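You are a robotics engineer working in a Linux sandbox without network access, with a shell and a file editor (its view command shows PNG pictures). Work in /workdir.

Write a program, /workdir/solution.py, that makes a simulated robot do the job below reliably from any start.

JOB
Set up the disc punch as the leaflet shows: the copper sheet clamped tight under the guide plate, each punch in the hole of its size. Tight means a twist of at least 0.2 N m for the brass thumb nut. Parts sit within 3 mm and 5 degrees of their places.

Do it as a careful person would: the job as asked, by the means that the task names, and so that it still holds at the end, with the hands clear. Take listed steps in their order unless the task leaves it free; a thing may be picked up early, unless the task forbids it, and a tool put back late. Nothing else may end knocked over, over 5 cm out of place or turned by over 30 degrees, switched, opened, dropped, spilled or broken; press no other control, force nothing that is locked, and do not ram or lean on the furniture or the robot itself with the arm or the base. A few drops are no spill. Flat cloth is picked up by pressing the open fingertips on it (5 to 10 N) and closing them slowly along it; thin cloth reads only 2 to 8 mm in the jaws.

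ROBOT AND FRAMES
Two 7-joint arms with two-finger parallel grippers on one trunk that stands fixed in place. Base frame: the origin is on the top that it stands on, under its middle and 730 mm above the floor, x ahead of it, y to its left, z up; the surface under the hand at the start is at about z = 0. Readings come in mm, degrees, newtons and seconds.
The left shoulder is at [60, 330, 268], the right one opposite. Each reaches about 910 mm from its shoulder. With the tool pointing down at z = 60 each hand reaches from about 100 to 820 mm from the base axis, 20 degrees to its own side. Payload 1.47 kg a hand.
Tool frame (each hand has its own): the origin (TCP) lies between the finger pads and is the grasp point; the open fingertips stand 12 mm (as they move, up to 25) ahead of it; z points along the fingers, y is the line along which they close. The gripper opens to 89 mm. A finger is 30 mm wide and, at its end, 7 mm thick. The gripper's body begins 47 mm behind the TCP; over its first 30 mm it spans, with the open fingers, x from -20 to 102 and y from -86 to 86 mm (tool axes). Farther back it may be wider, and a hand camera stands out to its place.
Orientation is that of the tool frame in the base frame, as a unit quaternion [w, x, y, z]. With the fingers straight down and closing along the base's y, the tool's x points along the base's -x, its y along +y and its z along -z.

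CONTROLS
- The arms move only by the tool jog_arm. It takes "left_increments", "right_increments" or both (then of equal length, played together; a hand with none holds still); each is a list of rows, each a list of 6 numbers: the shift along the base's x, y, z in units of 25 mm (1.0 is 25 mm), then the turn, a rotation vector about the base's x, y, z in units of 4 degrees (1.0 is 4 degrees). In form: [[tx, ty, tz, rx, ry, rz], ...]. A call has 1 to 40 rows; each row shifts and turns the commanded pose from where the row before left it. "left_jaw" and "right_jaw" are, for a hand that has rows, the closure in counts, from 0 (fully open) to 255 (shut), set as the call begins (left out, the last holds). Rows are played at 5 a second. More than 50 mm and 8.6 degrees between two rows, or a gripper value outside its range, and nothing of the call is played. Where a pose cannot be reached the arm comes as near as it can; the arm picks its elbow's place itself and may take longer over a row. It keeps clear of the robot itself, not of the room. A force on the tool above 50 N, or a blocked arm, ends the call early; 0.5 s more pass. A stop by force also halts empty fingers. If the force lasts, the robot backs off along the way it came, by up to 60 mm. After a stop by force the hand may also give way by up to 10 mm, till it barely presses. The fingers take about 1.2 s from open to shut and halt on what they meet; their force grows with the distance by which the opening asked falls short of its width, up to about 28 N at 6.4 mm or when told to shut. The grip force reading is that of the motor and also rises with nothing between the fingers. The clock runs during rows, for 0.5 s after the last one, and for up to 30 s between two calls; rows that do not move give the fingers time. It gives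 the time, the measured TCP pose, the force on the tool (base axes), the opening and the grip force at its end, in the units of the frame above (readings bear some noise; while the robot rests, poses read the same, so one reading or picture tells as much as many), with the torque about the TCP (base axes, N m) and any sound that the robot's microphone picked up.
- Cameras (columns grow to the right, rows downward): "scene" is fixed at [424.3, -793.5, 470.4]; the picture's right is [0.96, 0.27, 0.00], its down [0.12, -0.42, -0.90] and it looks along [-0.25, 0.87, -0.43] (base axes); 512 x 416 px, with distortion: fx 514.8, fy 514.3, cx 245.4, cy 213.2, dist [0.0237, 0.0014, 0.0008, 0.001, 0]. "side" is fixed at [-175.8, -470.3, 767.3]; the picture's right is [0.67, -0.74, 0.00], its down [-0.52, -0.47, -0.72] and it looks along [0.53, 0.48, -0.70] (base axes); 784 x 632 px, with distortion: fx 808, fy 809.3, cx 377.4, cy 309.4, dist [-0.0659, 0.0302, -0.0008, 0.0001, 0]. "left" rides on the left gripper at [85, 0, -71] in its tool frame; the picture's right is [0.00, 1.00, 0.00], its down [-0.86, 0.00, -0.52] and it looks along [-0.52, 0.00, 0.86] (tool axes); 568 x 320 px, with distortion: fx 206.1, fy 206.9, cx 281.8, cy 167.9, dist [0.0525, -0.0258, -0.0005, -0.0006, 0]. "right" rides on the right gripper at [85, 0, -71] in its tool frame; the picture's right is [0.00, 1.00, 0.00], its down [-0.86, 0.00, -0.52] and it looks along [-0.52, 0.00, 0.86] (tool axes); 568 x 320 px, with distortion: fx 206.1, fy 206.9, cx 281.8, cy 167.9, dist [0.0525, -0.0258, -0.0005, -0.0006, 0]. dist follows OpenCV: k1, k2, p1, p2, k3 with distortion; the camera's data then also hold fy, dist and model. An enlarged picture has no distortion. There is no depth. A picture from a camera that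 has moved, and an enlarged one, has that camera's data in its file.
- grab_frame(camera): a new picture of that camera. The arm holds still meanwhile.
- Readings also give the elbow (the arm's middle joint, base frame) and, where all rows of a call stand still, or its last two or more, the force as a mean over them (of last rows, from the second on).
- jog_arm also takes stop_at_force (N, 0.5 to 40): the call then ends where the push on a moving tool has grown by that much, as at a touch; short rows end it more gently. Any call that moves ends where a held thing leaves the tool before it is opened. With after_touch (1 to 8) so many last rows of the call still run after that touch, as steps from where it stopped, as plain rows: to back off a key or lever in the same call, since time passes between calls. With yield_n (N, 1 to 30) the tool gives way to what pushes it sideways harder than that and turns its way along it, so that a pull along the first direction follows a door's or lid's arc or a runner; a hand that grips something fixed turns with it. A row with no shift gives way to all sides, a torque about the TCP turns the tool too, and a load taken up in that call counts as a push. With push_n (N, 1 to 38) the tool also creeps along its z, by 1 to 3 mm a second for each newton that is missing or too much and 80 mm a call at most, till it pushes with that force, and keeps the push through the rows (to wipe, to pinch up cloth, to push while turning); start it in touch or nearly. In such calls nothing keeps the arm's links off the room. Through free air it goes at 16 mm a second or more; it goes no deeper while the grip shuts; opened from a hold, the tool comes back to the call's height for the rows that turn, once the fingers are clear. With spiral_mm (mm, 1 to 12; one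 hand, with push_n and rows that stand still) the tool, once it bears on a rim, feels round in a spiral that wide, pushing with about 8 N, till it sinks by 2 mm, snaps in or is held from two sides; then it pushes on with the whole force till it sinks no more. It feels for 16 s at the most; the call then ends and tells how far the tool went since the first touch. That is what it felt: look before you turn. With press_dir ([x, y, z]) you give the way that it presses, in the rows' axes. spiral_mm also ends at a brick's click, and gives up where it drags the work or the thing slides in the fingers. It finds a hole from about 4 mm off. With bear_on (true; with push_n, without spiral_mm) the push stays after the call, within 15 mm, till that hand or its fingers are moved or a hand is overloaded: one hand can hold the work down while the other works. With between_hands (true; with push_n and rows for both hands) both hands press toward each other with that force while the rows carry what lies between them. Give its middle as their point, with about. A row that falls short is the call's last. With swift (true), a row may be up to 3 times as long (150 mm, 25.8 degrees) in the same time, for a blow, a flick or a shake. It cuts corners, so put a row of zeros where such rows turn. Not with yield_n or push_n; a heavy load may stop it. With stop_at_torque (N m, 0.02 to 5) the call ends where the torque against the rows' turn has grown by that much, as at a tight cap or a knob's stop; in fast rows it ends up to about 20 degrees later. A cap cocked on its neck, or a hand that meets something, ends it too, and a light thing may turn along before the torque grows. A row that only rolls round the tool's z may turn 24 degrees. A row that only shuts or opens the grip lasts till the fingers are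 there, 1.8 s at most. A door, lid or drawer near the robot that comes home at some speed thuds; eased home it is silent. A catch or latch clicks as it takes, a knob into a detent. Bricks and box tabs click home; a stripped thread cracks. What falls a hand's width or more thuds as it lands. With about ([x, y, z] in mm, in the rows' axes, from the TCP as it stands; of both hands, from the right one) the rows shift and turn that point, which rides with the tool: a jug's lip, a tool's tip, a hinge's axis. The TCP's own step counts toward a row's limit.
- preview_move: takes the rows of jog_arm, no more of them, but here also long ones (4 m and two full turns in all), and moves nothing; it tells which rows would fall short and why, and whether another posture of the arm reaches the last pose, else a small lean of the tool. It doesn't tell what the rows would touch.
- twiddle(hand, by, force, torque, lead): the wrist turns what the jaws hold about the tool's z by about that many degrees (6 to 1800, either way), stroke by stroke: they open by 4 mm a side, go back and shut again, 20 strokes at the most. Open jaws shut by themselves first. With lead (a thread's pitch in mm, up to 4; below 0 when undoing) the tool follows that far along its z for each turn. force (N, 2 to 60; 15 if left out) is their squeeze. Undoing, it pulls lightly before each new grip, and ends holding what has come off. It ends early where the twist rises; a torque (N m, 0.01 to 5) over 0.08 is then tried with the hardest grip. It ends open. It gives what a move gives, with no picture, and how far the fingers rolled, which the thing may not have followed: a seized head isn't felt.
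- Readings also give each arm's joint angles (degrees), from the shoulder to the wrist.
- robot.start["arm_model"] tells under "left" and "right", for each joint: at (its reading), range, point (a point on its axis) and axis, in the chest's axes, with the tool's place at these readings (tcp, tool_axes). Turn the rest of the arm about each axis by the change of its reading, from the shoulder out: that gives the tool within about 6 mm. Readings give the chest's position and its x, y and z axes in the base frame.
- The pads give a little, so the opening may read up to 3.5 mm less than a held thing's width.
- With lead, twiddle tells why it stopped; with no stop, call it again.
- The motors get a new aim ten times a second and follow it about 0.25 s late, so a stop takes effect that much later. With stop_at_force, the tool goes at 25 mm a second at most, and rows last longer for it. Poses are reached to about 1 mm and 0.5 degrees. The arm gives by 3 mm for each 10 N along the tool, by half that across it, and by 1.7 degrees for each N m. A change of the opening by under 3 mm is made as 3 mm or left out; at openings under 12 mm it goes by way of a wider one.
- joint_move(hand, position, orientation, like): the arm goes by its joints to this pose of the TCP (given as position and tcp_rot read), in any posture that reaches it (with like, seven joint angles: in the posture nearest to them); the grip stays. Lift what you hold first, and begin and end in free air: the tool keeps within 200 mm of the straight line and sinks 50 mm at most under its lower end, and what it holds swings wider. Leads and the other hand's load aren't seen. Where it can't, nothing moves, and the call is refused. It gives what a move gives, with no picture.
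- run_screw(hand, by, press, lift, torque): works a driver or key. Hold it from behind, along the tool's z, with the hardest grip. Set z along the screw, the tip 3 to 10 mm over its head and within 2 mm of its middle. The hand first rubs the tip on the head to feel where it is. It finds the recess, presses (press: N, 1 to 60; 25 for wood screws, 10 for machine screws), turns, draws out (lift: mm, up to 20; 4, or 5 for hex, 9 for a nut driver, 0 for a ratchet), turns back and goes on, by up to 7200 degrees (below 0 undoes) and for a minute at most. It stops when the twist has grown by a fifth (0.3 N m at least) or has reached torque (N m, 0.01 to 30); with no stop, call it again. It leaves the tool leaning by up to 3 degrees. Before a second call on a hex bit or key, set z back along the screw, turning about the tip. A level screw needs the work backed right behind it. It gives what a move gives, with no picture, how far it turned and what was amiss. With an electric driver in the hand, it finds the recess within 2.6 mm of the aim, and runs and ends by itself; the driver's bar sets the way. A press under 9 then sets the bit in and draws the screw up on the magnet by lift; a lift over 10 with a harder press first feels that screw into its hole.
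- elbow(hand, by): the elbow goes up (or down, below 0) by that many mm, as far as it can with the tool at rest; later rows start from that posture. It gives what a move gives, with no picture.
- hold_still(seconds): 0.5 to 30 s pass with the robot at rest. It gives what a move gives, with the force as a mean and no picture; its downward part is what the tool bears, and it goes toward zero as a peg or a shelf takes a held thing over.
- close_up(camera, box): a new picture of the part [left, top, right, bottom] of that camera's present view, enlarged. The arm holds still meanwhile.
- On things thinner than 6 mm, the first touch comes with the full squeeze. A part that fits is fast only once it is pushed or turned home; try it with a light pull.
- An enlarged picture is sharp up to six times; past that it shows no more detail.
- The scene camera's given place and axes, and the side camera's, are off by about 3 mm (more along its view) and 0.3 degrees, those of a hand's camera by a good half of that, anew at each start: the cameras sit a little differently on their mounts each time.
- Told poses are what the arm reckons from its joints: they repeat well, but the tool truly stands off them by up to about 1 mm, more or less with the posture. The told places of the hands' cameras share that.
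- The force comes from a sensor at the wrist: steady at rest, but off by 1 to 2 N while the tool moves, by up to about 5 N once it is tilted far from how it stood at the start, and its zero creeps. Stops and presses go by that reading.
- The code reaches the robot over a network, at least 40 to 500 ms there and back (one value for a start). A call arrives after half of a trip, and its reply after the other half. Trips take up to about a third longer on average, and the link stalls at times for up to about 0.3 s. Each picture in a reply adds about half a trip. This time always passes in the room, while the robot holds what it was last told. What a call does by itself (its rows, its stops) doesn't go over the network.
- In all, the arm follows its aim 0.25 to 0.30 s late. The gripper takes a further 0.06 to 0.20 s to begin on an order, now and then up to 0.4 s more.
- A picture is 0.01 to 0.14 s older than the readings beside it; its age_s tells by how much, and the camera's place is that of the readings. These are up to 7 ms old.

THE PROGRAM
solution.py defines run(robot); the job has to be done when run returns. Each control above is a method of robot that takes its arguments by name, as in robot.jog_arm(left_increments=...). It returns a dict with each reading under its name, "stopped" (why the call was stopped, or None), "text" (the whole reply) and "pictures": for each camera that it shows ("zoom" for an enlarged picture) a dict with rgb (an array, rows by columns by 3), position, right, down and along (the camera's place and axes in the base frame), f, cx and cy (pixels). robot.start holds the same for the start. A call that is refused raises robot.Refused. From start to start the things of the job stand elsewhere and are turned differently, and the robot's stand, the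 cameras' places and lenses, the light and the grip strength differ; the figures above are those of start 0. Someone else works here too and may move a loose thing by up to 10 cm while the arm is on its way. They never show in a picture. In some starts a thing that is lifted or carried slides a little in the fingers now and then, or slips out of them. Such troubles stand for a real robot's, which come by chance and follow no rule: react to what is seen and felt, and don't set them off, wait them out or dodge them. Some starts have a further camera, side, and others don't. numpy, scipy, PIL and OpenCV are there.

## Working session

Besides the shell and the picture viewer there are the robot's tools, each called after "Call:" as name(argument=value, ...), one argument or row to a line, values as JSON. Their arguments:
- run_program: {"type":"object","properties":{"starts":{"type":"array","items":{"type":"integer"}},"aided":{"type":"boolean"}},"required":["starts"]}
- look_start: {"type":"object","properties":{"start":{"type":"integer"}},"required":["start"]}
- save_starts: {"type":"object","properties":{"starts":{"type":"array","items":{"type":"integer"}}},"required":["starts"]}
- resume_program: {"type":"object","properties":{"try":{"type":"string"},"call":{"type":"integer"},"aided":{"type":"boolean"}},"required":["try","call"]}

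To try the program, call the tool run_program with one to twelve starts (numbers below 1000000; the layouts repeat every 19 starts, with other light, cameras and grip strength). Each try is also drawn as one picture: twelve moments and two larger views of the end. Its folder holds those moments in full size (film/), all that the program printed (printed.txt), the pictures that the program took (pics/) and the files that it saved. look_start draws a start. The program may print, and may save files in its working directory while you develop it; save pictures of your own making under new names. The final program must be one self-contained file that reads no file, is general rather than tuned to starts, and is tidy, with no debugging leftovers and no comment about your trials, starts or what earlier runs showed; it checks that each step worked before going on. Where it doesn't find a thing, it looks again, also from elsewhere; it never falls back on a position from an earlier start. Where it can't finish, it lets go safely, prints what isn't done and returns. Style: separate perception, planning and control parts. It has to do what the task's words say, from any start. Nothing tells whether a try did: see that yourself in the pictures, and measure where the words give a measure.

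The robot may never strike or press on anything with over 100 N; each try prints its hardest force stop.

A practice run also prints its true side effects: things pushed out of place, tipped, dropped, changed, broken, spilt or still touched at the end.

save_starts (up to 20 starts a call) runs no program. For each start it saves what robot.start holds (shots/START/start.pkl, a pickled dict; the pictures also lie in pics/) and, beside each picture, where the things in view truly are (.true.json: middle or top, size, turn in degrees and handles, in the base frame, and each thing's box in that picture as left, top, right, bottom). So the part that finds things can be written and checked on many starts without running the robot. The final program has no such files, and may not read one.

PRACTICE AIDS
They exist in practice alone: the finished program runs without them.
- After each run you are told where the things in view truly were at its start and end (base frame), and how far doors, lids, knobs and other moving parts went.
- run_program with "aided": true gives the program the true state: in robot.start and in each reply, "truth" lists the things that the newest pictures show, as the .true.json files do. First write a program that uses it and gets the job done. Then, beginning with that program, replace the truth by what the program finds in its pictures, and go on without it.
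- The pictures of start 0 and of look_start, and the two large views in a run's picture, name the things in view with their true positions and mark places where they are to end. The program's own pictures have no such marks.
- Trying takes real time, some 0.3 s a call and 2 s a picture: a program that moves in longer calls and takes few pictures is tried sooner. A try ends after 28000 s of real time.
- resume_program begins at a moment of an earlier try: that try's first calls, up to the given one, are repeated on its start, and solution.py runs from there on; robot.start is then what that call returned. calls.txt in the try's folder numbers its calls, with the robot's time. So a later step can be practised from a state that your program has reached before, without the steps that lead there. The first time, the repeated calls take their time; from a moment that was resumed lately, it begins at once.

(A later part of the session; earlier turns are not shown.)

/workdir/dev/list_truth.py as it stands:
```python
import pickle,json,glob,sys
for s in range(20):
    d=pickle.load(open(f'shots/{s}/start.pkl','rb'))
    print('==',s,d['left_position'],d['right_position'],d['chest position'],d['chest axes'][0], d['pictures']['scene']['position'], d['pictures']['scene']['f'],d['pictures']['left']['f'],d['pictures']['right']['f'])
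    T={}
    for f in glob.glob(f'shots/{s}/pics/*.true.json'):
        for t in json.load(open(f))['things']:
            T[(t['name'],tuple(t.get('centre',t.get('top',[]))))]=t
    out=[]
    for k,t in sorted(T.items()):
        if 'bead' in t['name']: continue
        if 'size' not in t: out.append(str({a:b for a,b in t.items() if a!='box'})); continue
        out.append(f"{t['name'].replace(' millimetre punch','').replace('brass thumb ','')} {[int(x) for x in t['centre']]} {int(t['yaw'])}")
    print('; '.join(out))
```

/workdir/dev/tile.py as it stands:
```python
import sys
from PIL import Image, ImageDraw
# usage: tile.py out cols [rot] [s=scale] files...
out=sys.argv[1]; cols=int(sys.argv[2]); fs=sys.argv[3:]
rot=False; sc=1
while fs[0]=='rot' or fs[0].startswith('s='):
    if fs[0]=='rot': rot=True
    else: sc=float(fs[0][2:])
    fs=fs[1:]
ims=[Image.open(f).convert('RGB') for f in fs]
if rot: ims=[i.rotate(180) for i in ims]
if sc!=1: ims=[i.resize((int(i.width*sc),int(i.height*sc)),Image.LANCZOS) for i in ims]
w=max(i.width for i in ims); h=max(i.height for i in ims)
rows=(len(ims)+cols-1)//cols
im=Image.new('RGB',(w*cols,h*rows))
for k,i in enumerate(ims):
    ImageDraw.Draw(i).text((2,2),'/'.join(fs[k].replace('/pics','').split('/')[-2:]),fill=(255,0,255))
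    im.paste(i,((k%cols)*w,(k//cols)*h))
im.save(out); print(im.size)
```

View /workdir/v/a.png

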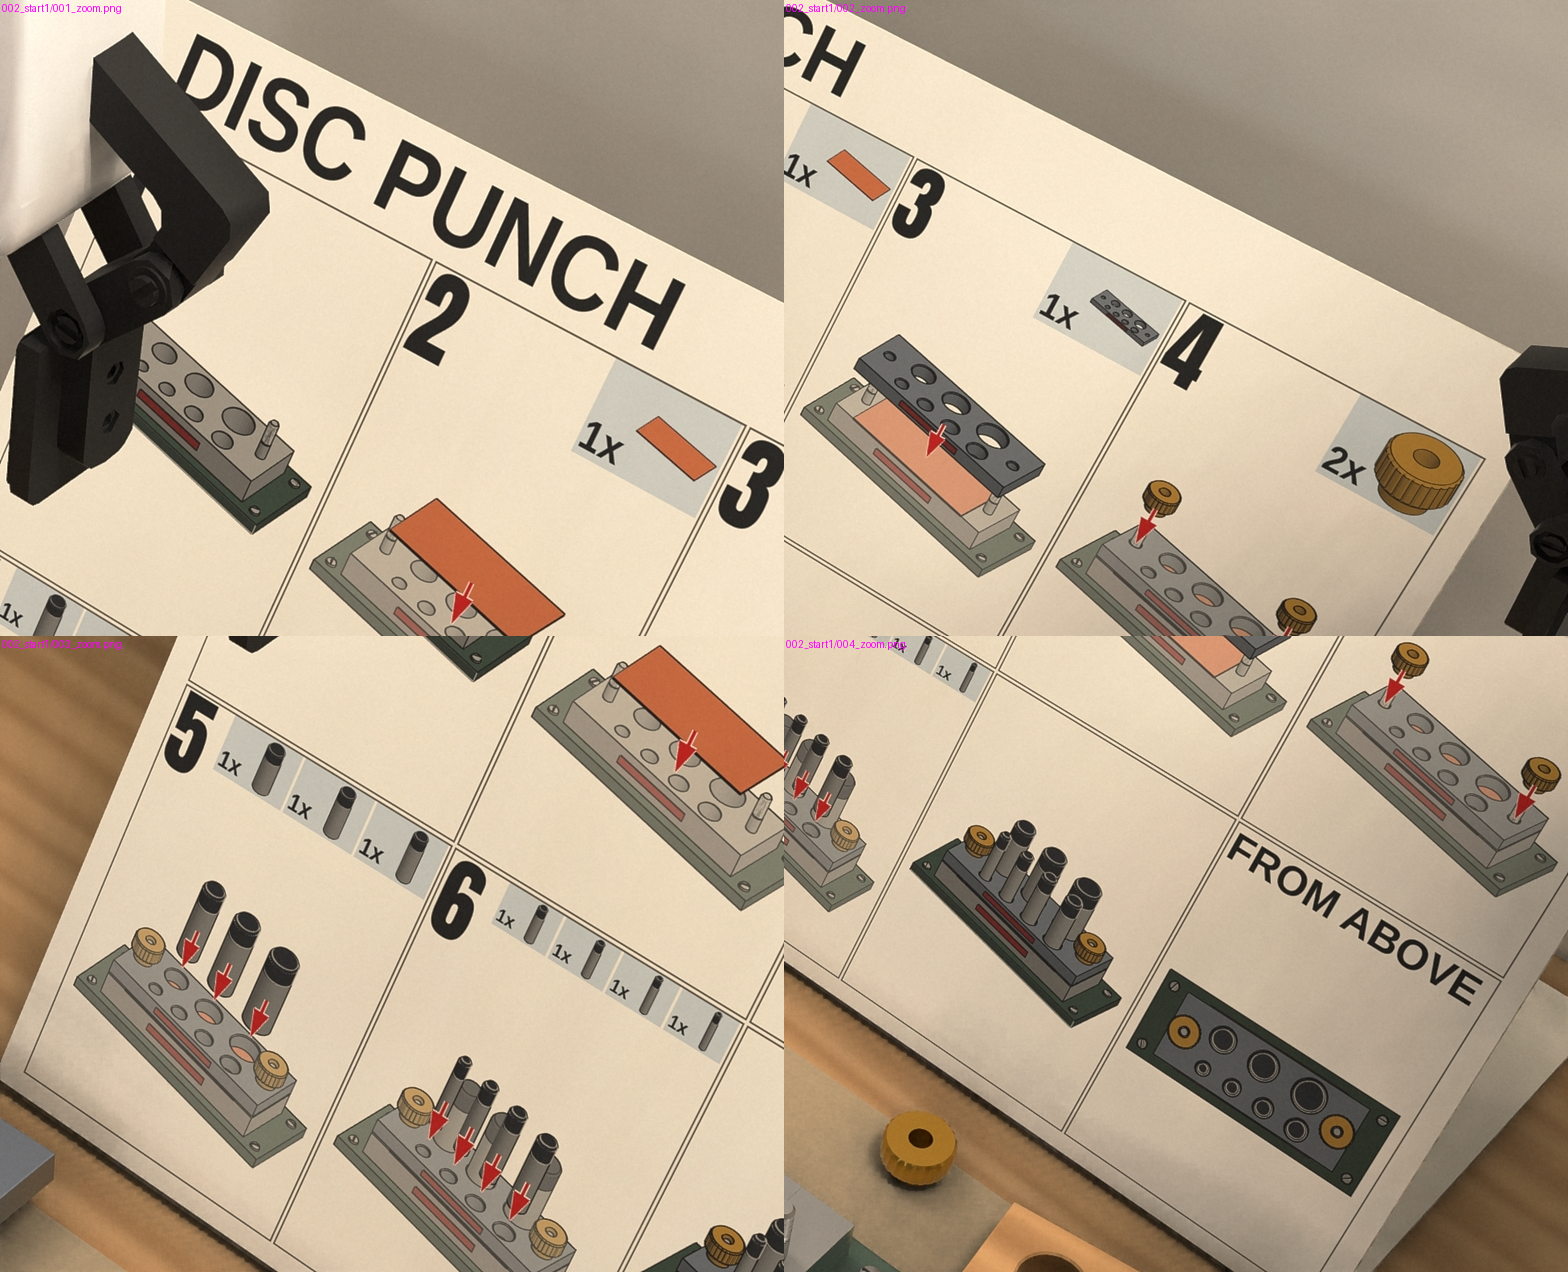

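View /workdir/v/b.png

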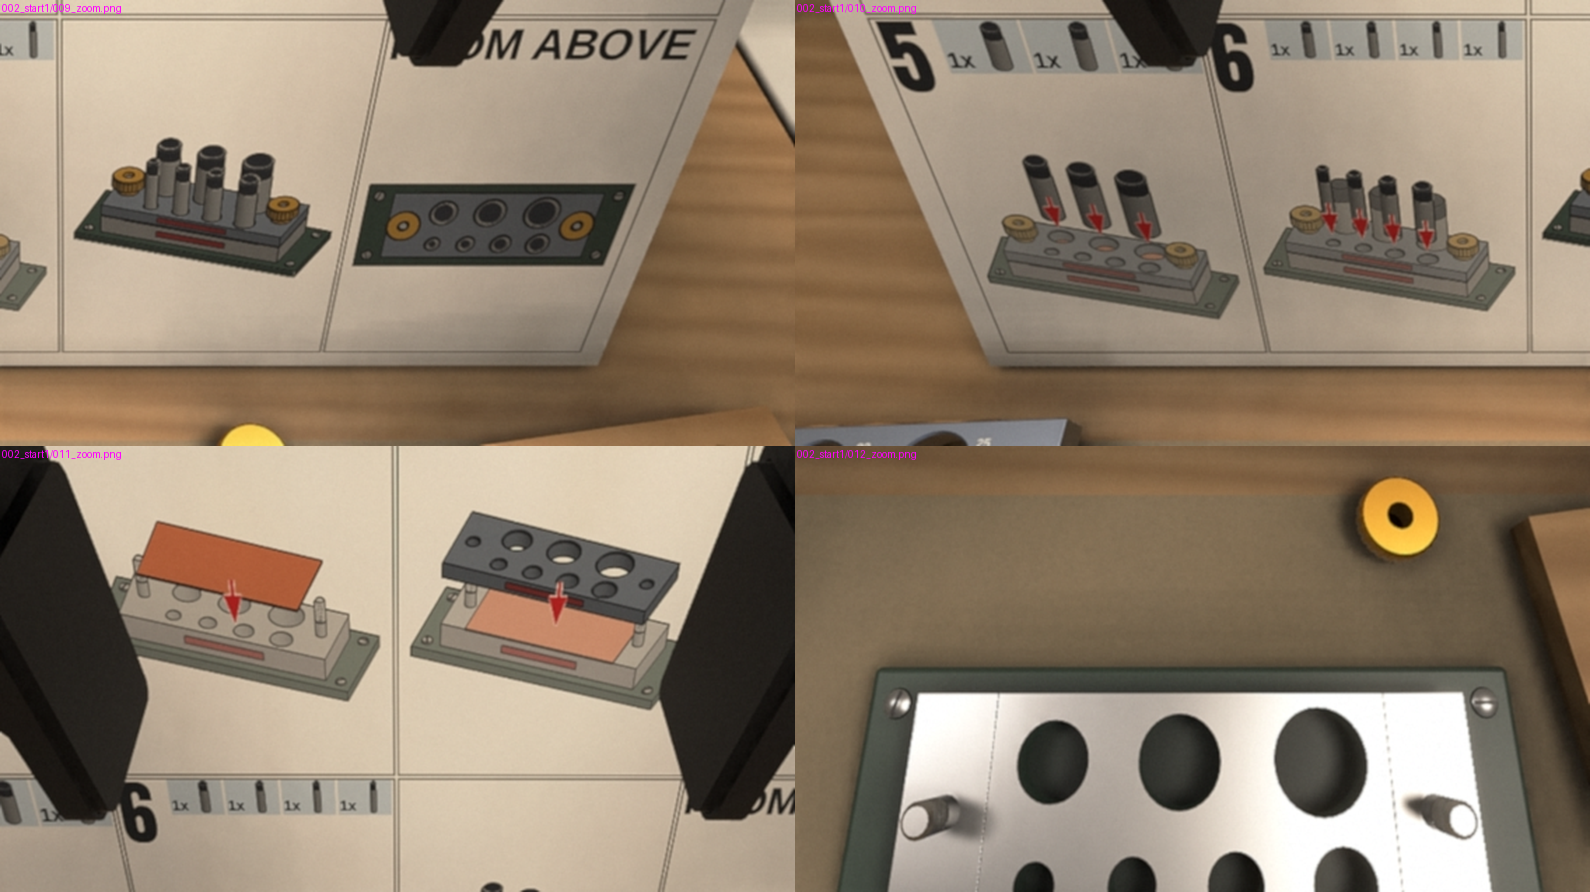

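View /workdir/v/c.png

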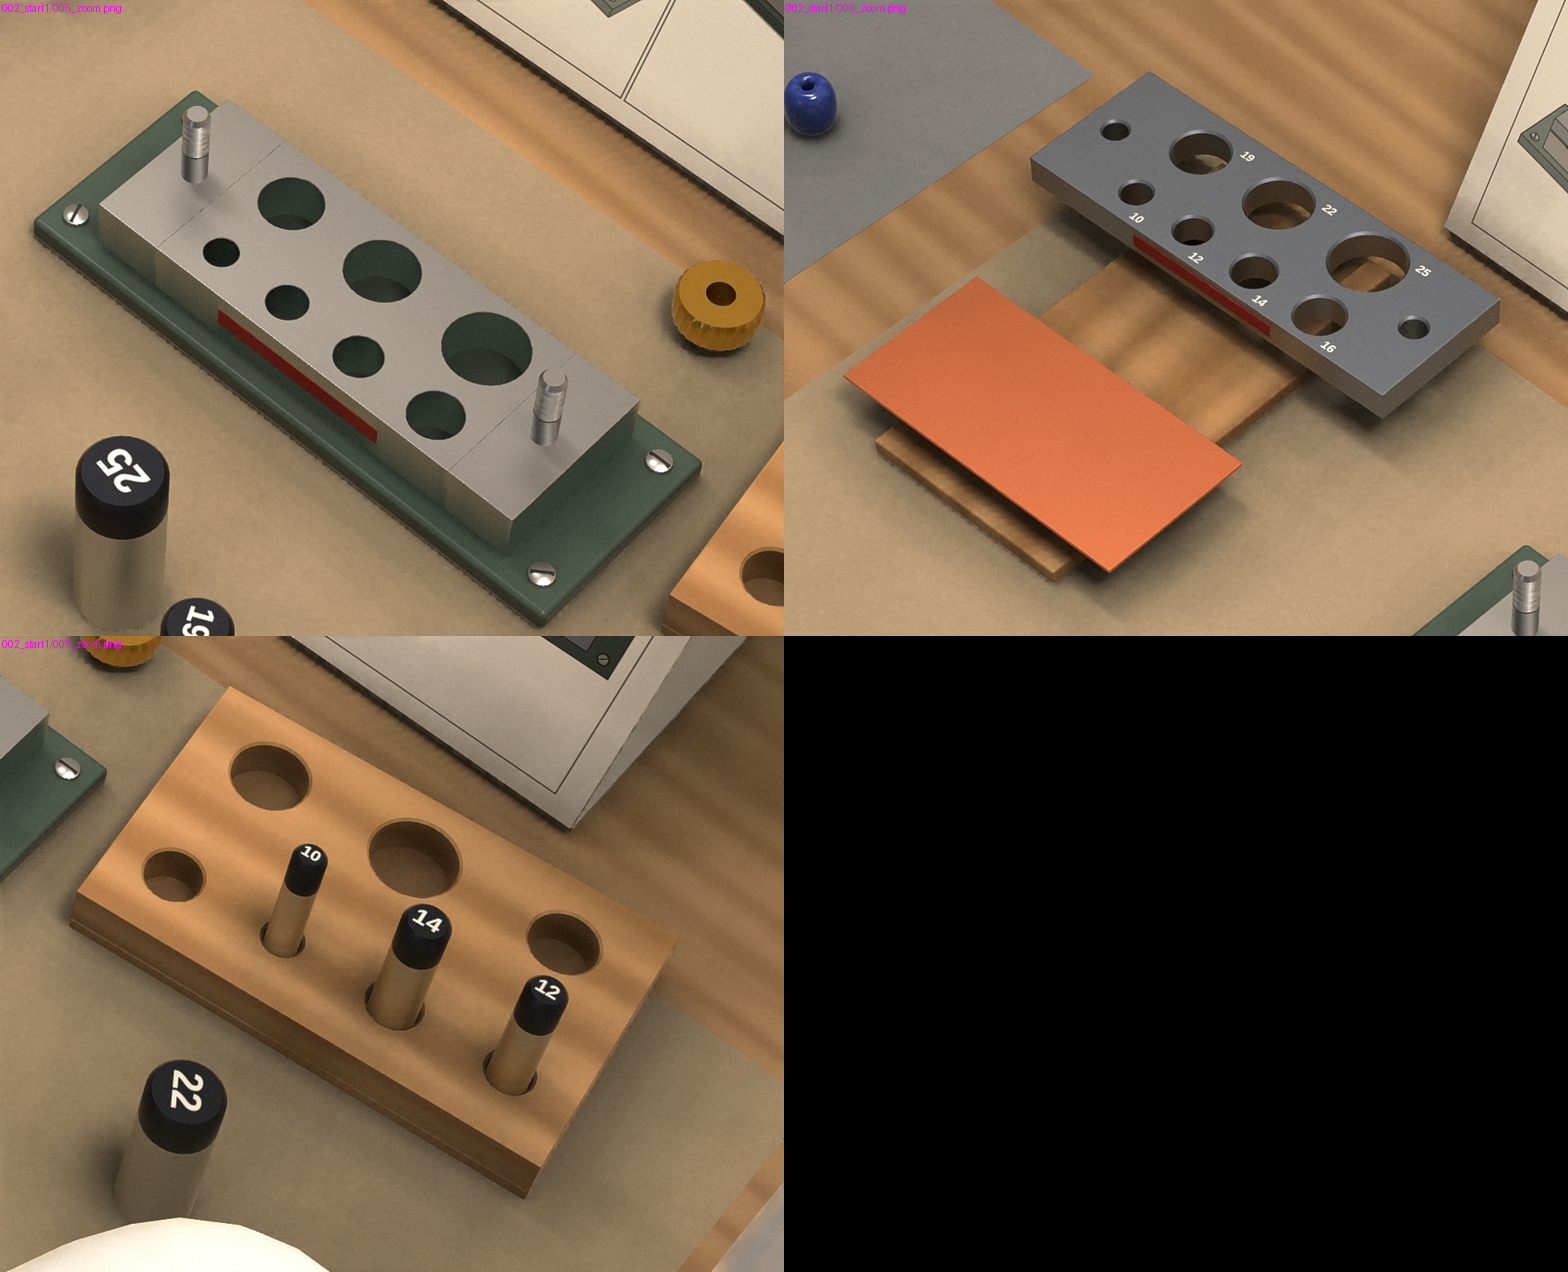

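View /workdir/v/d.png

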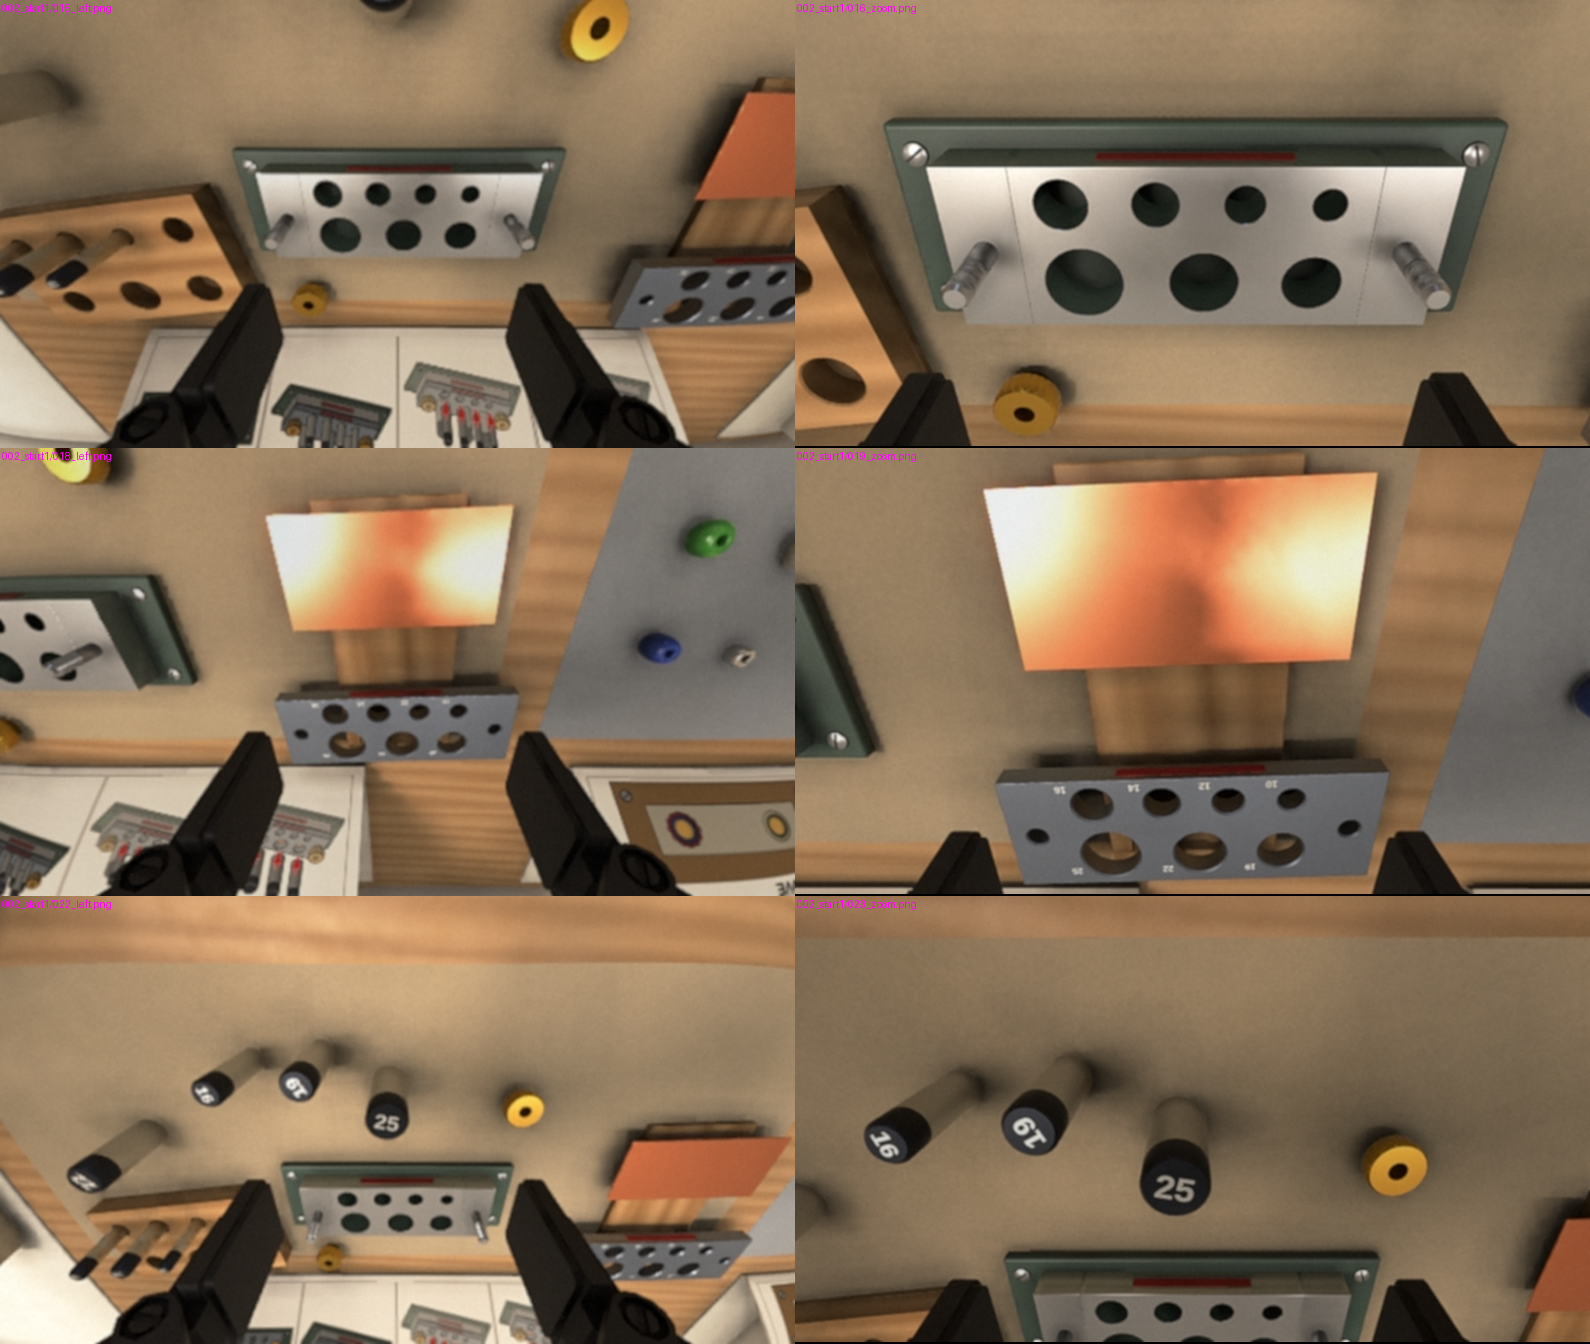

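```bash
cd /workdir
python3 - <<'E'
import pickle,numpy as np
from scipy.spatial.transform import Rotation as R
np.set_printoptions(precision=4,suppress=True,linewidth=200)
for s in range(20):
    d=pickle.load(open(f'shots/{s}/start.pkl','rb'))
    for h in ('left','right'):
        p=d['pictures'][h]; q=d[h+'_tcp_rot']; M=R.from_quat(q[1:]+q[:1]).as_matrix()
        if h=='left': print(s,h,(M.T@(p['position']-d[h+'_position'])).round(1),M.T@p['along'],p['f'],p['fy'],p['cx'],p['cy'],p['dist'],p['rgb'].shape,p['model'])
    print('     ',d['left_joint angles'],d['right_joint angles'],d['right_tcp_rot'])
E
```

```text
0 left [ 85.   -0.7 -71. ] [-0.5179  0.001   0.8554] 206.1 206.9 281.8 167.9 [ 0.0525 -0.0258 -0.0005 -0.0006  0.    ] (320, 568, 3) radial
      [23.1, 4.6, 13.9, 104.7, -1.1, 70.8, -142.6] [72.8, -44.3, -43.5, 131.2, -28.9, 84.9, -138.5] [0.0, 0.0, 1.0, 0.0]
1 left [ 85.6  -0.1 -70.7] [-0.5164 -0.0011  0.8564] 206.1 206.9 281.8 167.9 [ 0.0525 -0.0258 -0.0005 -0.0006  0.    ] (320, 568, 3) radial
      [30.1, -15.5, 16.3, 109.6, 4.3, 85.3, -134.4] [71.7, -29.4, -62.1, 119.4, -26.5, 76.8, -160.6] [0.001, -0.001, 1.0, 0.0]
2 left [ 84.6   0.1 -70.9] [-0.5174 -0.001   0.8558] 206.1 206.9 281.8 167.9 [ 0.0525 -0.0258 -0.0005 -0.0006  0.    ] (320, 568, 3) radial
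      [32.5, -7.3, 8.7, 111.6, 1.0, 75.6, -139.3] [-69.1, -19.8, 43.1, 115.8, 13.8, 79.2, 149.6] [0.002, 0.0, 1.0, 0.0]
3 left [ 84.4  -0.3 -71. ] [-0.5171  0.      0.8559] 206.1 206.9 281.8 167.9 [ 0.0525 -0.0258 -0.0005 -0.0006  0.    ] (320, 568, 3) radial
      [26.9, 5.4, 11.2, 94.9, -1.1, 79.7, -141.8] [74.4, -49.4, -55.7, 131.0, -39.1, 84.1, -144.2] [-0.001, 0.002, 1.0, 0.0]
4 left [ 84.3  -0.4 -71.3] [-0.5168 -0.0004  0.8561] 206.1 206.9 281.8 167.9 [ 0.0525 -0.0258 -0.0005 -0.0006  0.    ] (320, 568, 3) radial
      [47.6, -14.4, -9.1, 118.5, -2.4, 75.6, -140.3] [74.2, -43.9, -40.2, 121.9, -26.7, 93.9, -139.2] [0.001, -0.001, 1.0, 0.0]
5 left [ 85.9   0.  -70.9] [-0.5178  0.0006  0.8554] 206.1 206.9 281.8 167.9 [ 0.0525 -0.0258 -0.0005 -0.0006  0.    ] (320, 568, 3) radial
      [41.0, -13.0, -2.5, 113.0, -0.5, 79.9, -141.3] [67.0, -47.1, -48.6, 133.1, -33.5, 83.6, -146.5] [0.0, -0.001, 1.0, 0.0]
6 left [ 85.1   0.8 -71.2] [-0.5171  0.002   0.8559] 206.1 206.9 281.8 167.9 [ 0.0525 -0.0258 -0.0005 -0.0006  0.    ] (320, 568, 3) radial
      [42.4, -7.0, 10.7, 101.8, 1.3, 85.1, -127.1] [-88.1, -15.2, -0.6, 114.4, -0.1, 80.7, 91.4] [0.0, 0.0, 1.0, 0.0]
7 left [ 84.2  -0.7 -71. ] [-0.5179  0.0001  0.8554] 206.1 206.9 281.8 167.9 [ 0.0525 -0.0258 -0.0005 -0.0006  0.    ] (320, 568, 3) radial
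      [33.1, -7.1, 8.1, 114.3, 1.0, 72.7, -139.1] [65.6, -49.6, -46.9, 133.1, -33.9, 86.3, -146.8] [0.001, 0.0, 1.0, 0.001]
8 left [ 85.2  -0.6 -71.1] [-0.5183  0.0005  0.8552] 206.1 206.9 281.8 167.9 [ 0.0525 -0.0258 -0.0005 -0.0006  0.    ] (320, 568, 3) radial
      [26.5, 7.8, 13.6, 93.4, -1.8, 79.0, -139.7] [-71.1, -22.1, 41.4, 111.0, 14.4, 86.0, 147.0] [0.0, -0.001, 1.0, -0.001]
9 left [ 85.5   0.3 -71. ] [-0.5174 -0.001   0.8557] 206.1 206.9 281.8 167.9 [ 0.0525 -0.0258 -0.0005 -0.0006  0.    ] (320, 568, 3) radial
      [40.3, -10.8, -0.7, 112.1, -0.2, 78.9, -140.4] [-58.8, -30.3, 40.6, 122.5, 19.4, 81.8, 154.8] [0.001, 0.0, 1.0, -0.001]
10 left [ 85.1   0.3 -70.6] [-0.5176  0.0012  0.8556] 206.1 206.9 281.8 167.9 [ 0.0525 -0.0258 -0.0005 -0.0006  0.    ] (320, 568, 3) radial
      [40.9, -9.3, -0.4, 113.3, -0.1, 76.0, -139.4] [73.8, -46.8, -40.1, 123.9, -28.1, 94.7, -138.5] [0.0, 0.0, 1.0, 0.0]
11 left [ 85.4   0.4 -70.9] [-0.5174  0.0002  0.8557] 206.1 206.9 281.8 167.9 [ 0.0525 -0.0258 -0.0005 -0.0006  0.    ] (320, 568, 3) radial
      [35.7, -7.4, 16.7, 101.9, 2.1, 85.2, -127.9] [-52.6, -18.6, 14.8, 117.7, 4.9, 80.3, 140.8] [0.001, 0.001, 1.0, 0.001]
12 left [ 84.7  -0.6 -70.9] [-0.5193  0.0009  0.8546] 206.1 206.9 281.8 167.9 [ 0.0525 -0.0258 -0.0005 -0.0006  0.    ] (320, 568, 3) radial
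      [26.2, 7.1, 13.1, 95.5, -1.5, 77.7, -140.1] [70.9, -51.0, -38.6, 127.3, -29.2, 95.9, -139.1] [0.0, -0.001, 1.0, 0.0]
13 left [ 84.9   0.7 -70.8] [-0.518  -0.0004  0.8554] 206.1 206.9 281.8 167.9 [ 0.0525 -0.0258 -0.0005 -0.0006  0.    ] (320, 568, 3) radial
      [36.9, 11.4, 4.7, 84.2, -0.9, 84.5, -138.3] [-85.3, -14.7, -3.0, 109.5, -0.8, 85.3, 91.9] [0.0, 0.001, 1.0, 0.001]
14 left [ 85.6   0.2 -71.1] [-0.5175 -0.0005  0.8557] 206.1 206.9 281.8 167.9 [ 0.0525 -0.0258 -0.0005 -0.0006  0.    ] (320, 568, 3) radial
      [19.7, 23.6, 21.0, 82.4, -8.5, 75.5, -138.7] [-54.4, -46.2, 30.6, 130.1, 21.6, 91.7, 148.5] [0.0, -0.001, 1.0, 0.0]
15 left [ 85.4  -0.3 -70.9] [-0.5179 -0.0003  0.8554] 206.1 206.9 281.8 167.9 [ 0.0525 -0.0258 -0.0005 -0.0006  0.    ] (320, 568, 3) radial
      [34.0, 11.8, 8.5, 94.1, -1.8, 74.3, -137.2] [-64.5, -30.2, 36.5, 120.7, 17.5, 84.6, 146.4] [0.0, -0.001, 1.0, 0.0]
16 left [ 85.4   0.5 -71.4] [-0.5164 -0.0015  0.8563] 206.1 206.9 281.8 167.9 [ 0.0525 -0.0258 -0.0005 -0.0006  0.    ] (320, 568, 3) radial
      [41.4, -5.9, 12.5, 100.6, 1.2, 85.0, -126.3] [-68.7, -21.1, 45.4, 125.3, 15.7, 70.6, 149.4] [-0.001, 0.0, 1.0, 0.0]
17 left [ 85.6  -0.7 -71. ] [-0.5169 -0.0005  0.856 ] 206.1 206.9 281.8 167.9 [ 0.0525 -0.0258 -0.0005 -0.0006  0.    ] (320, 568, 3) radial
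      [27.1, 6.6, 11.7, 89.3, -1.4, 84.2, -141.1] [72.3, -54.0, -36.8, 124.1, -29.8, 101.9, -138.2] [0.0, 0.0, 1.0, 0.0]
18 left [ 84.3   0.4 -71.1] [-0.5174 -0.0017  0.8557] 206.1 206.9 281.8 167.9 [ 0.0525 -0.0258 -0.0005 -0.0006  0.    ] (320, 568, 3) radial
      [35.6, -7.5, 5.7, 113.2, 0.6, 74.3, -138.7] [73.9, -58.5, -36.2, 124.6, -31.5, 105.6, -136.4] [0.0, -0.001, 1.0, 0.0]
19 left [ 84.5   0.5 -71. ] [-0.5175 -0.0014  0.8557] 206.1 206.9 281.8 167.9 [ 0.0525 -0.0258 -0.0005 -0.0006  0.    ] (320, 568, 3) radial
      [31.9, -7.7, 9.0, 113.8, 1.2, 73.7, -139.5] [73.8, -44.7, -39.7, 121.5, -26.7, 95.2, -139.4] [0.0, 0.0, 1.0, 0.0]
```

```bash
cd /workdir && cat > dev/lib0.py <<'E'
import numpy as np, pickle, time, cv2
from scipy.spatial.transform import Rotation as Rot
np.set_printoptions(precision=2,suppress=True,linewidth=200)
def rz(deg): return Rot.from_euler('z',deg,degrees=True).as_matrix()
def down(h,pitch=0): return rz(h)@np.diag([-1.,1,-1])@Rot.from_euler('y',pitch,degrees=True).as_matrix()
A=np.radians(31.2)
CAM_R=np.array([[0,1,0],[-np.cos(A),0,-np.sin(A)],[-np.sin(A),0,np.cos(A)]]).T
CAM_P=np.array([85,0,-71.])
class Arm:
    def __init__(s,robot,hand):
        s.robot=robot; s.hand=hand; s.take(robot.start); s.h=np.degrees(np.arctan2(-s.R[1,0],-s.R[0,0]))
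    def take(s,r):
        s.r=r; h=s.hand
        s.p=np.array(r[h+'_position']); q=r[h+'_tcp_rot']; s.R=Rot.from_quat(list(q[1:])+[q[0]]).as_matrix()
        s.f=np.array(r.get(h+'_mean force',r[h+'_wrist_force'])); s.w=r[h+'_gripper_width']; s.j=r[h+'_joint angles']; s.tq=r[h+'_torque']; s.gf=r[h+'_grip_force']
        return r
    def jog(s,rows,jaw=None,**k):
        if jaw is not None: k[s.hand+'_jaw']=int(jaw)
        return s.take(s.robot.jog_arm(**{s.hand+'_increments':[[float(x) for x in r] for r in rows]},**k))
    def go(s,p,h=None,pitch=0,step=35,rest=1,**k):
        d=np.array(p,float)-s.p
        if h is None: h=s.h
        dh=h-s.h
        fix=Rot.from_matrix(down(h,pitch)@(rz(dh)@s.R).T).as_rotvec(degrees=True)
        n=max(1,int(np.ceil(max(np.linalg.norm(d)/step,abs(dh)/8))))
        rows=[list(d/n/25)+[0,0,dh/n/4]]*n
        m=int(np.ceil(np.linalg.norm(fix)/8))
        rows+=[[0,0,0]+list(fix/m/4)]*m+[[0]*6]*rest
        s.h=h
        while len(rows)>40: s.jog(rows[:30],**k); rows=rows[30:]
        return s.jog(rows,**k)
    def rel(s,d,n=1,rest=0,**k):
        return s.jog([list(np.array(d)/n/25)+[0,0,0]]*n+[[0]*6]*rest,**k)
    def show(s,t=''):
        print(t,'t',s.r['time'],'p',s.p,'f',s.f,'tq',s.tq,'w',s.w,'gf',s.gf,'stop',s.r['stopped'])
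    def extra(s):
        print('   |'+' | '.join(l for l in s.r['text'].split('\n') if not l.startswith(('left_','right_','chest','time'))))
    def zoom(s,c,r):
        pc=(s.R@CAM_R).T@(np.array(c)-s.p-s.R@CAM_P)
        u=281.8+206.1*pc[0]/pc[2]; v=167.9+206.9*pc[1]/pc[2]; a=206*r/pc[2]; b=a*320/568
        return s.robot.close_up(camera=s.hand,box=[int(max(0,u-a)),int(max(0,v-b)),int(min(568,u+a)),int(min(320,v+b))])['pictures']['zoom']
    def grab(s): return s.robot.grab_frame(camera=s.hand)['pictures'][s.hand]
def fzoom(robot,cam,c,r):
    p=robot.start['pictures'][cam] if cam in robot.start['pictures'] else robot.grab_frame(camera=cam)['pictures'][cam]
    d=np.array(c)-p['position']; z=d@p['along']
    u=p['cx']+p['f']*(d@p['right'])/z; v=p['cy']+p['f']*(d@p['down'])/z; a=p['f']*r/z
    return robot.close_up(camera=cam,box=[int(u-a),int(v-a*.8),int(u+a),int(v+a*.8)])
E
cat dev/lib0.py - > solution.py <<'E'
def run(robot):
    L=Arm(robot,'left'); R=Arm(robot,'right')
    log=[]
    def shot(tag,c,r):
        p=L.zoom(c,r); log.append((tag,L.p.copy(),L.R.copy(),p))
    die=np.array([320,-48,25.])
    for h,back,z in ((0,30,110),(0,70,120),(45,30,110),(90,30,110),(135,30,110),(180,30,110),(180,70,120),(225,30,110),(270,30,110),(180,40,85),(180,40,180)):
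        L.go([die[0]+back*np.cos(np.radians(h)),die[1]+back*np.sin(np.radians(h)),z],h); L.show(h); print(L.j); L.extra()
        shot('die',die,110 if h%180==0 else 150)
    pl=np.array([379,189,27.])
    for h,back,z in ((180,40,85),(180,70,100),(135,30,100),(90,30,100),(45,30,100),(0,40,85),(0,70,100)):
        L.go([pl[0]+back*np.cos(np.radians(h)),pl[1]+back*np.sin(np.radians(h)),z],h); L.show(h); print(L.j); L.extra()
        shot('plate',pl,95 if h%180==0 else 140)
    L.go([300,85,100],0)
    for d in ([.2,0,0],[.2,0,0],[.2,0,0],[-.2,0,0],[-.2,0,0],[0,.3,0],[0,.3,0],[0,-.3,0],[0,0,0],[0,0,0]):
        L.rel(d); L.show(d)
    L.go([150,60,60],90); L.show()
    for jaw in (0,40,80,120,160,190,210,230,255):
        L.jog([[0]*6],jaw=jaw); L.show(jaw)
        L.go([150,60,36]); 
        L.rel([0,0,-30],n=20,stop_at_force=4); L.show('touch'); L.extra()
        L.rel([0,0,0],n=3); L.show('still')
        L.go([150,60,60])
    pickle.dump(log,open('log.pkl','wb'))
    r=robot.preview_move(left_increments=[[-2,0,0,0,0,0],[-2,0,0,0,0,0],[-2,0,0,0,0,0]]); print(r)
    r=robot.preview_move(left_increments=[[2,0,2,0,0,0],[0,0,0,0,0,-40]]); print(r)
    r=robot.preview_move(left_increments=[[2,0,2,0,0,0],[0,0,0,0,0,20]]); print(r)
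E
```

```text
(no output)
```

Call:
run_program(
  starts=[1],
  aided=true,
)

```text
start 1: the program ran to its end; ended at 124 s after 96 calls; force stops 0; side effects: none; picture: runs/003_start1/film.png
truly, at the start (base frame, mm): copper sheet middle [279.0, 186.0, 17.0], turned -88.0 degrees; guide plate middle [379.0, 189.0, 21.0], turned -88.0 degrees; ten millimetre punch middle [334.0, -222.0, 35.0], turned -82.0 degrees; twelve millimetre punch middle [344.0, -294.0, 35.0], turned -82.0 degrees; fourteen millimetre punch middle [339.0, -258.0, 35.0], turned -82.0 degrees; sixteen millimetre punch middle [195.0, -148.0, 30.0], turned 14.0 degrees; nineteen millimetre punch middle [190.0, -101.0, 30.0], turned -153.0 degrees; twenty-two millimetre punch middle [253.0, -241.0, 30.0], turned -147.0 degrees; twenty-five millimetre punch middle [211.0, -55.0, 30.0], turned 80.0 degrees; brass thumb nut middle [226.0, 41.0, 9.0], turned 95.0 degrees; brass thumb nut middle [397.0, -117.0, 9.0], turned 32.0 degrees; punch stand middle [360.0, -237.0, 10.0], turned -82.0 degrees; punch leaflet middle [532.0, -48.0, 133.0], turned -90.0 degrees; blue t-shirt middle [288.0, -548.0, 27.0], its own corners (two of the hem, then the upper outer ends) [[337.0, -493.0, 39.0], [338.0, -644.0, 6.0], [192.0, -563.0, 5.0], [320.0, -474.0, 31.0]], the middle of its top edge [333.0, -482.0, 6.0], 25% lying open; plate rest middle [329.0, 188.0, 8.0], turned -88.0 degrees; shirt tray middle [190.0, -556.0, 20.0], turned -90.0 degrees
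truly, at the end (base frame, mm): copper sheet middle [279.0, 186.0, 17.0], turned -88.0 degrees; guide plate middle [379.0, 189.0, 21.0], turned -88.0 degrees; ten millimetre punch middle [334.0, -222.0, 35.0], turned -82.0 degrees; twelve millimetre punch middle [344.0, -294.0, 35.0], turned -82.0 degrees; fourteen millimetre punch middle [339.0, -258.0, 35.0], turned -82.0 degrees; sixteen millimetre punch middle [195.0, -148.0, 30.0], turned 14.0 degrees; nineteen millimetre punch middle [190.0, -101.0, 30.0], turned -153.0 degrees; twenty-two millimetre punch middle [253.0, -241.0, 30.0], turned -147.0 degrees; twenty-five millimetre punch middle [211.0, -55.0, 30.0], turned 80.0 degrees; brass thumb nut middle [226.0, 41.0, 9.0], turned 95.0 degrees; brass thumb nut middle [397.0, -117.0, 9.0], turned 32.0 degrees; plate rest middle [329.0, 188.0, 8.0], turned -88.0 degrees; silver spacer bead middle [201.0, 348.0, 5.0], turned -90.0 degrees; punch stand middle [360.0, -237.0, 10.0], turned -82.0 degrees; green round bead middle [263.0, 352.0, 8.0], turned -90.0 degrees; blue barrel bead middle [325.0, 353.0, 9.0], turned -90.0 degrees
18.0], 'yaw': -90.0, 'tilt': 0, 'foot_top_z': [0.0, 18.0]}], 'pictures': {}}
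{'stopped': None, 'text': 'every row is in reach', 'every row is in reach': '', 'truth': [{'name': 'copper sheet', 'centre': [279.0, 186.0, 17.0], 'size': [118.0, 58.0, 1.0], 'yaw': -88.0, 'tilt': 0, 'foot_top_z': [16.0, 17.0]}, {'name': 'guide plate', 'centre': [379.0, 189.0, 21.0], 'size': [156.0, 56.0, 11.0], 'yaw': -88.0, 'tilt': 0, 'foot_top_z': [16.0, 27.0]}, {'name': 'ten millimetre punch', 'centre': [334.0, -222.0, 35.0], 'size': [10.0, 10.0, 60.0], 'yaw': -82.0, 'tilt': 0, 'foot_top_z': [5.0, 65.0]}, {'name': 'twelve millimetre punch', 'centre': [344.0, -294.0, 35.0], 'size': [12.0, 12.0, 60.0], 'yaw': -82.0, 'tilt': 0, 'foot_top_z': [5.0, 65.0]}, {'name': 'fourteen millimetre punch', 'centre': [339.0, -258.0, 35.0], 'size': [14.0, 14.0, 60.0], 'yaw': -82.0, 'tilt': 0, 'foot_top_z': [5.0, 65.0]}, {'name': 'sixteen millimetre punch', 'centre': [195.0, -148.0, 30.0], 'size': [16.0, 16.0, 60.0], 'yaw': 14.0, 'tilt': 0, 'foot_top_z': [0.0, 60.0]}, {'name': 'nineteen millimetre punch', 'centre': [190.0, -101.0, 30.0], 'size': [19.0, 19.0, 60.0], 'yaw': -153.0, 'tilt': 0, 'foot_top_z': [0.0, 60.0]}, {'name': 'twenty-two millimetre punch', 'centre': [253.0, -241.0, 30.0], 'size': [22.0, 22.0, 60.0], 'yaw': -147.0, 'tilt': 0, 'foot_top_z': [0.0, 60.0]}, {'name': 'twenty-five millimetre punch', 'centre': [211.0, -55.0, 30.0], 'size': [25.0, 25.0, 60.0], 'yaw': 80.0, 'tilt': 0, 'foot_top_z': [0.0, 60.0]}, {'name': 'brass thumb nut', 'centre': [226.0, 41.0, 9.0], 'size': [26.0, 26.0, 17.0], 'yaw': 95.0, 'tilt': 0, 'foot_top_z': [0.0, 17.0]}, {'name': 'brass thumb nut', 'centre': [397.0, -117.0, 9.0], 'size': [26.0, 26.0, 17.0], 'yaw': 32.0, 'tilt': 0, 'foot_top_z': [0.0, 17.0]}, {'name': 'plate rest', 'centre': [329.0, 188.0, 8.0], 'size': [80.0, 170.0, 16.0], 'yaw': -88.0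, 'tilt': 0, 'foot_top_z': [0.0, 16.0]}, {'name': 'silver spacer bead', 'centre': [201.0, 348.0, 5.0], 'size': [14.0, 14.0, 10.0], 'yaw': -90.0, 'tilt': 0, 'foot_top_z': [0.0, 10.0]}, {'name': 'punch stand', 'centre': [360.0, -237.0, 10.0], 'size': [148.0, 92.0, 20.0], 'yaw': -82.0, 'tilt': 0, 'foot_top_z': [0.0, 20.0]}, {'name': 'green round bead', 'centre': [263.0, 352.0, 8.0], 'size': [19.0, 19.0, 16.0], 'yaw': -90.0, 'tilt': 0, 'foot_top_z': [0.0, 16.0]}, {'name': 'blue barrel bead', 'centre': [325.0, 353.0, 9.0], 'size': [18.0, 18.0, 18.0], 'yaw': -90.0, 'tilt': 0, 'foot_top_z': [0.0, 18.0]}], 'pictures': {}}
```

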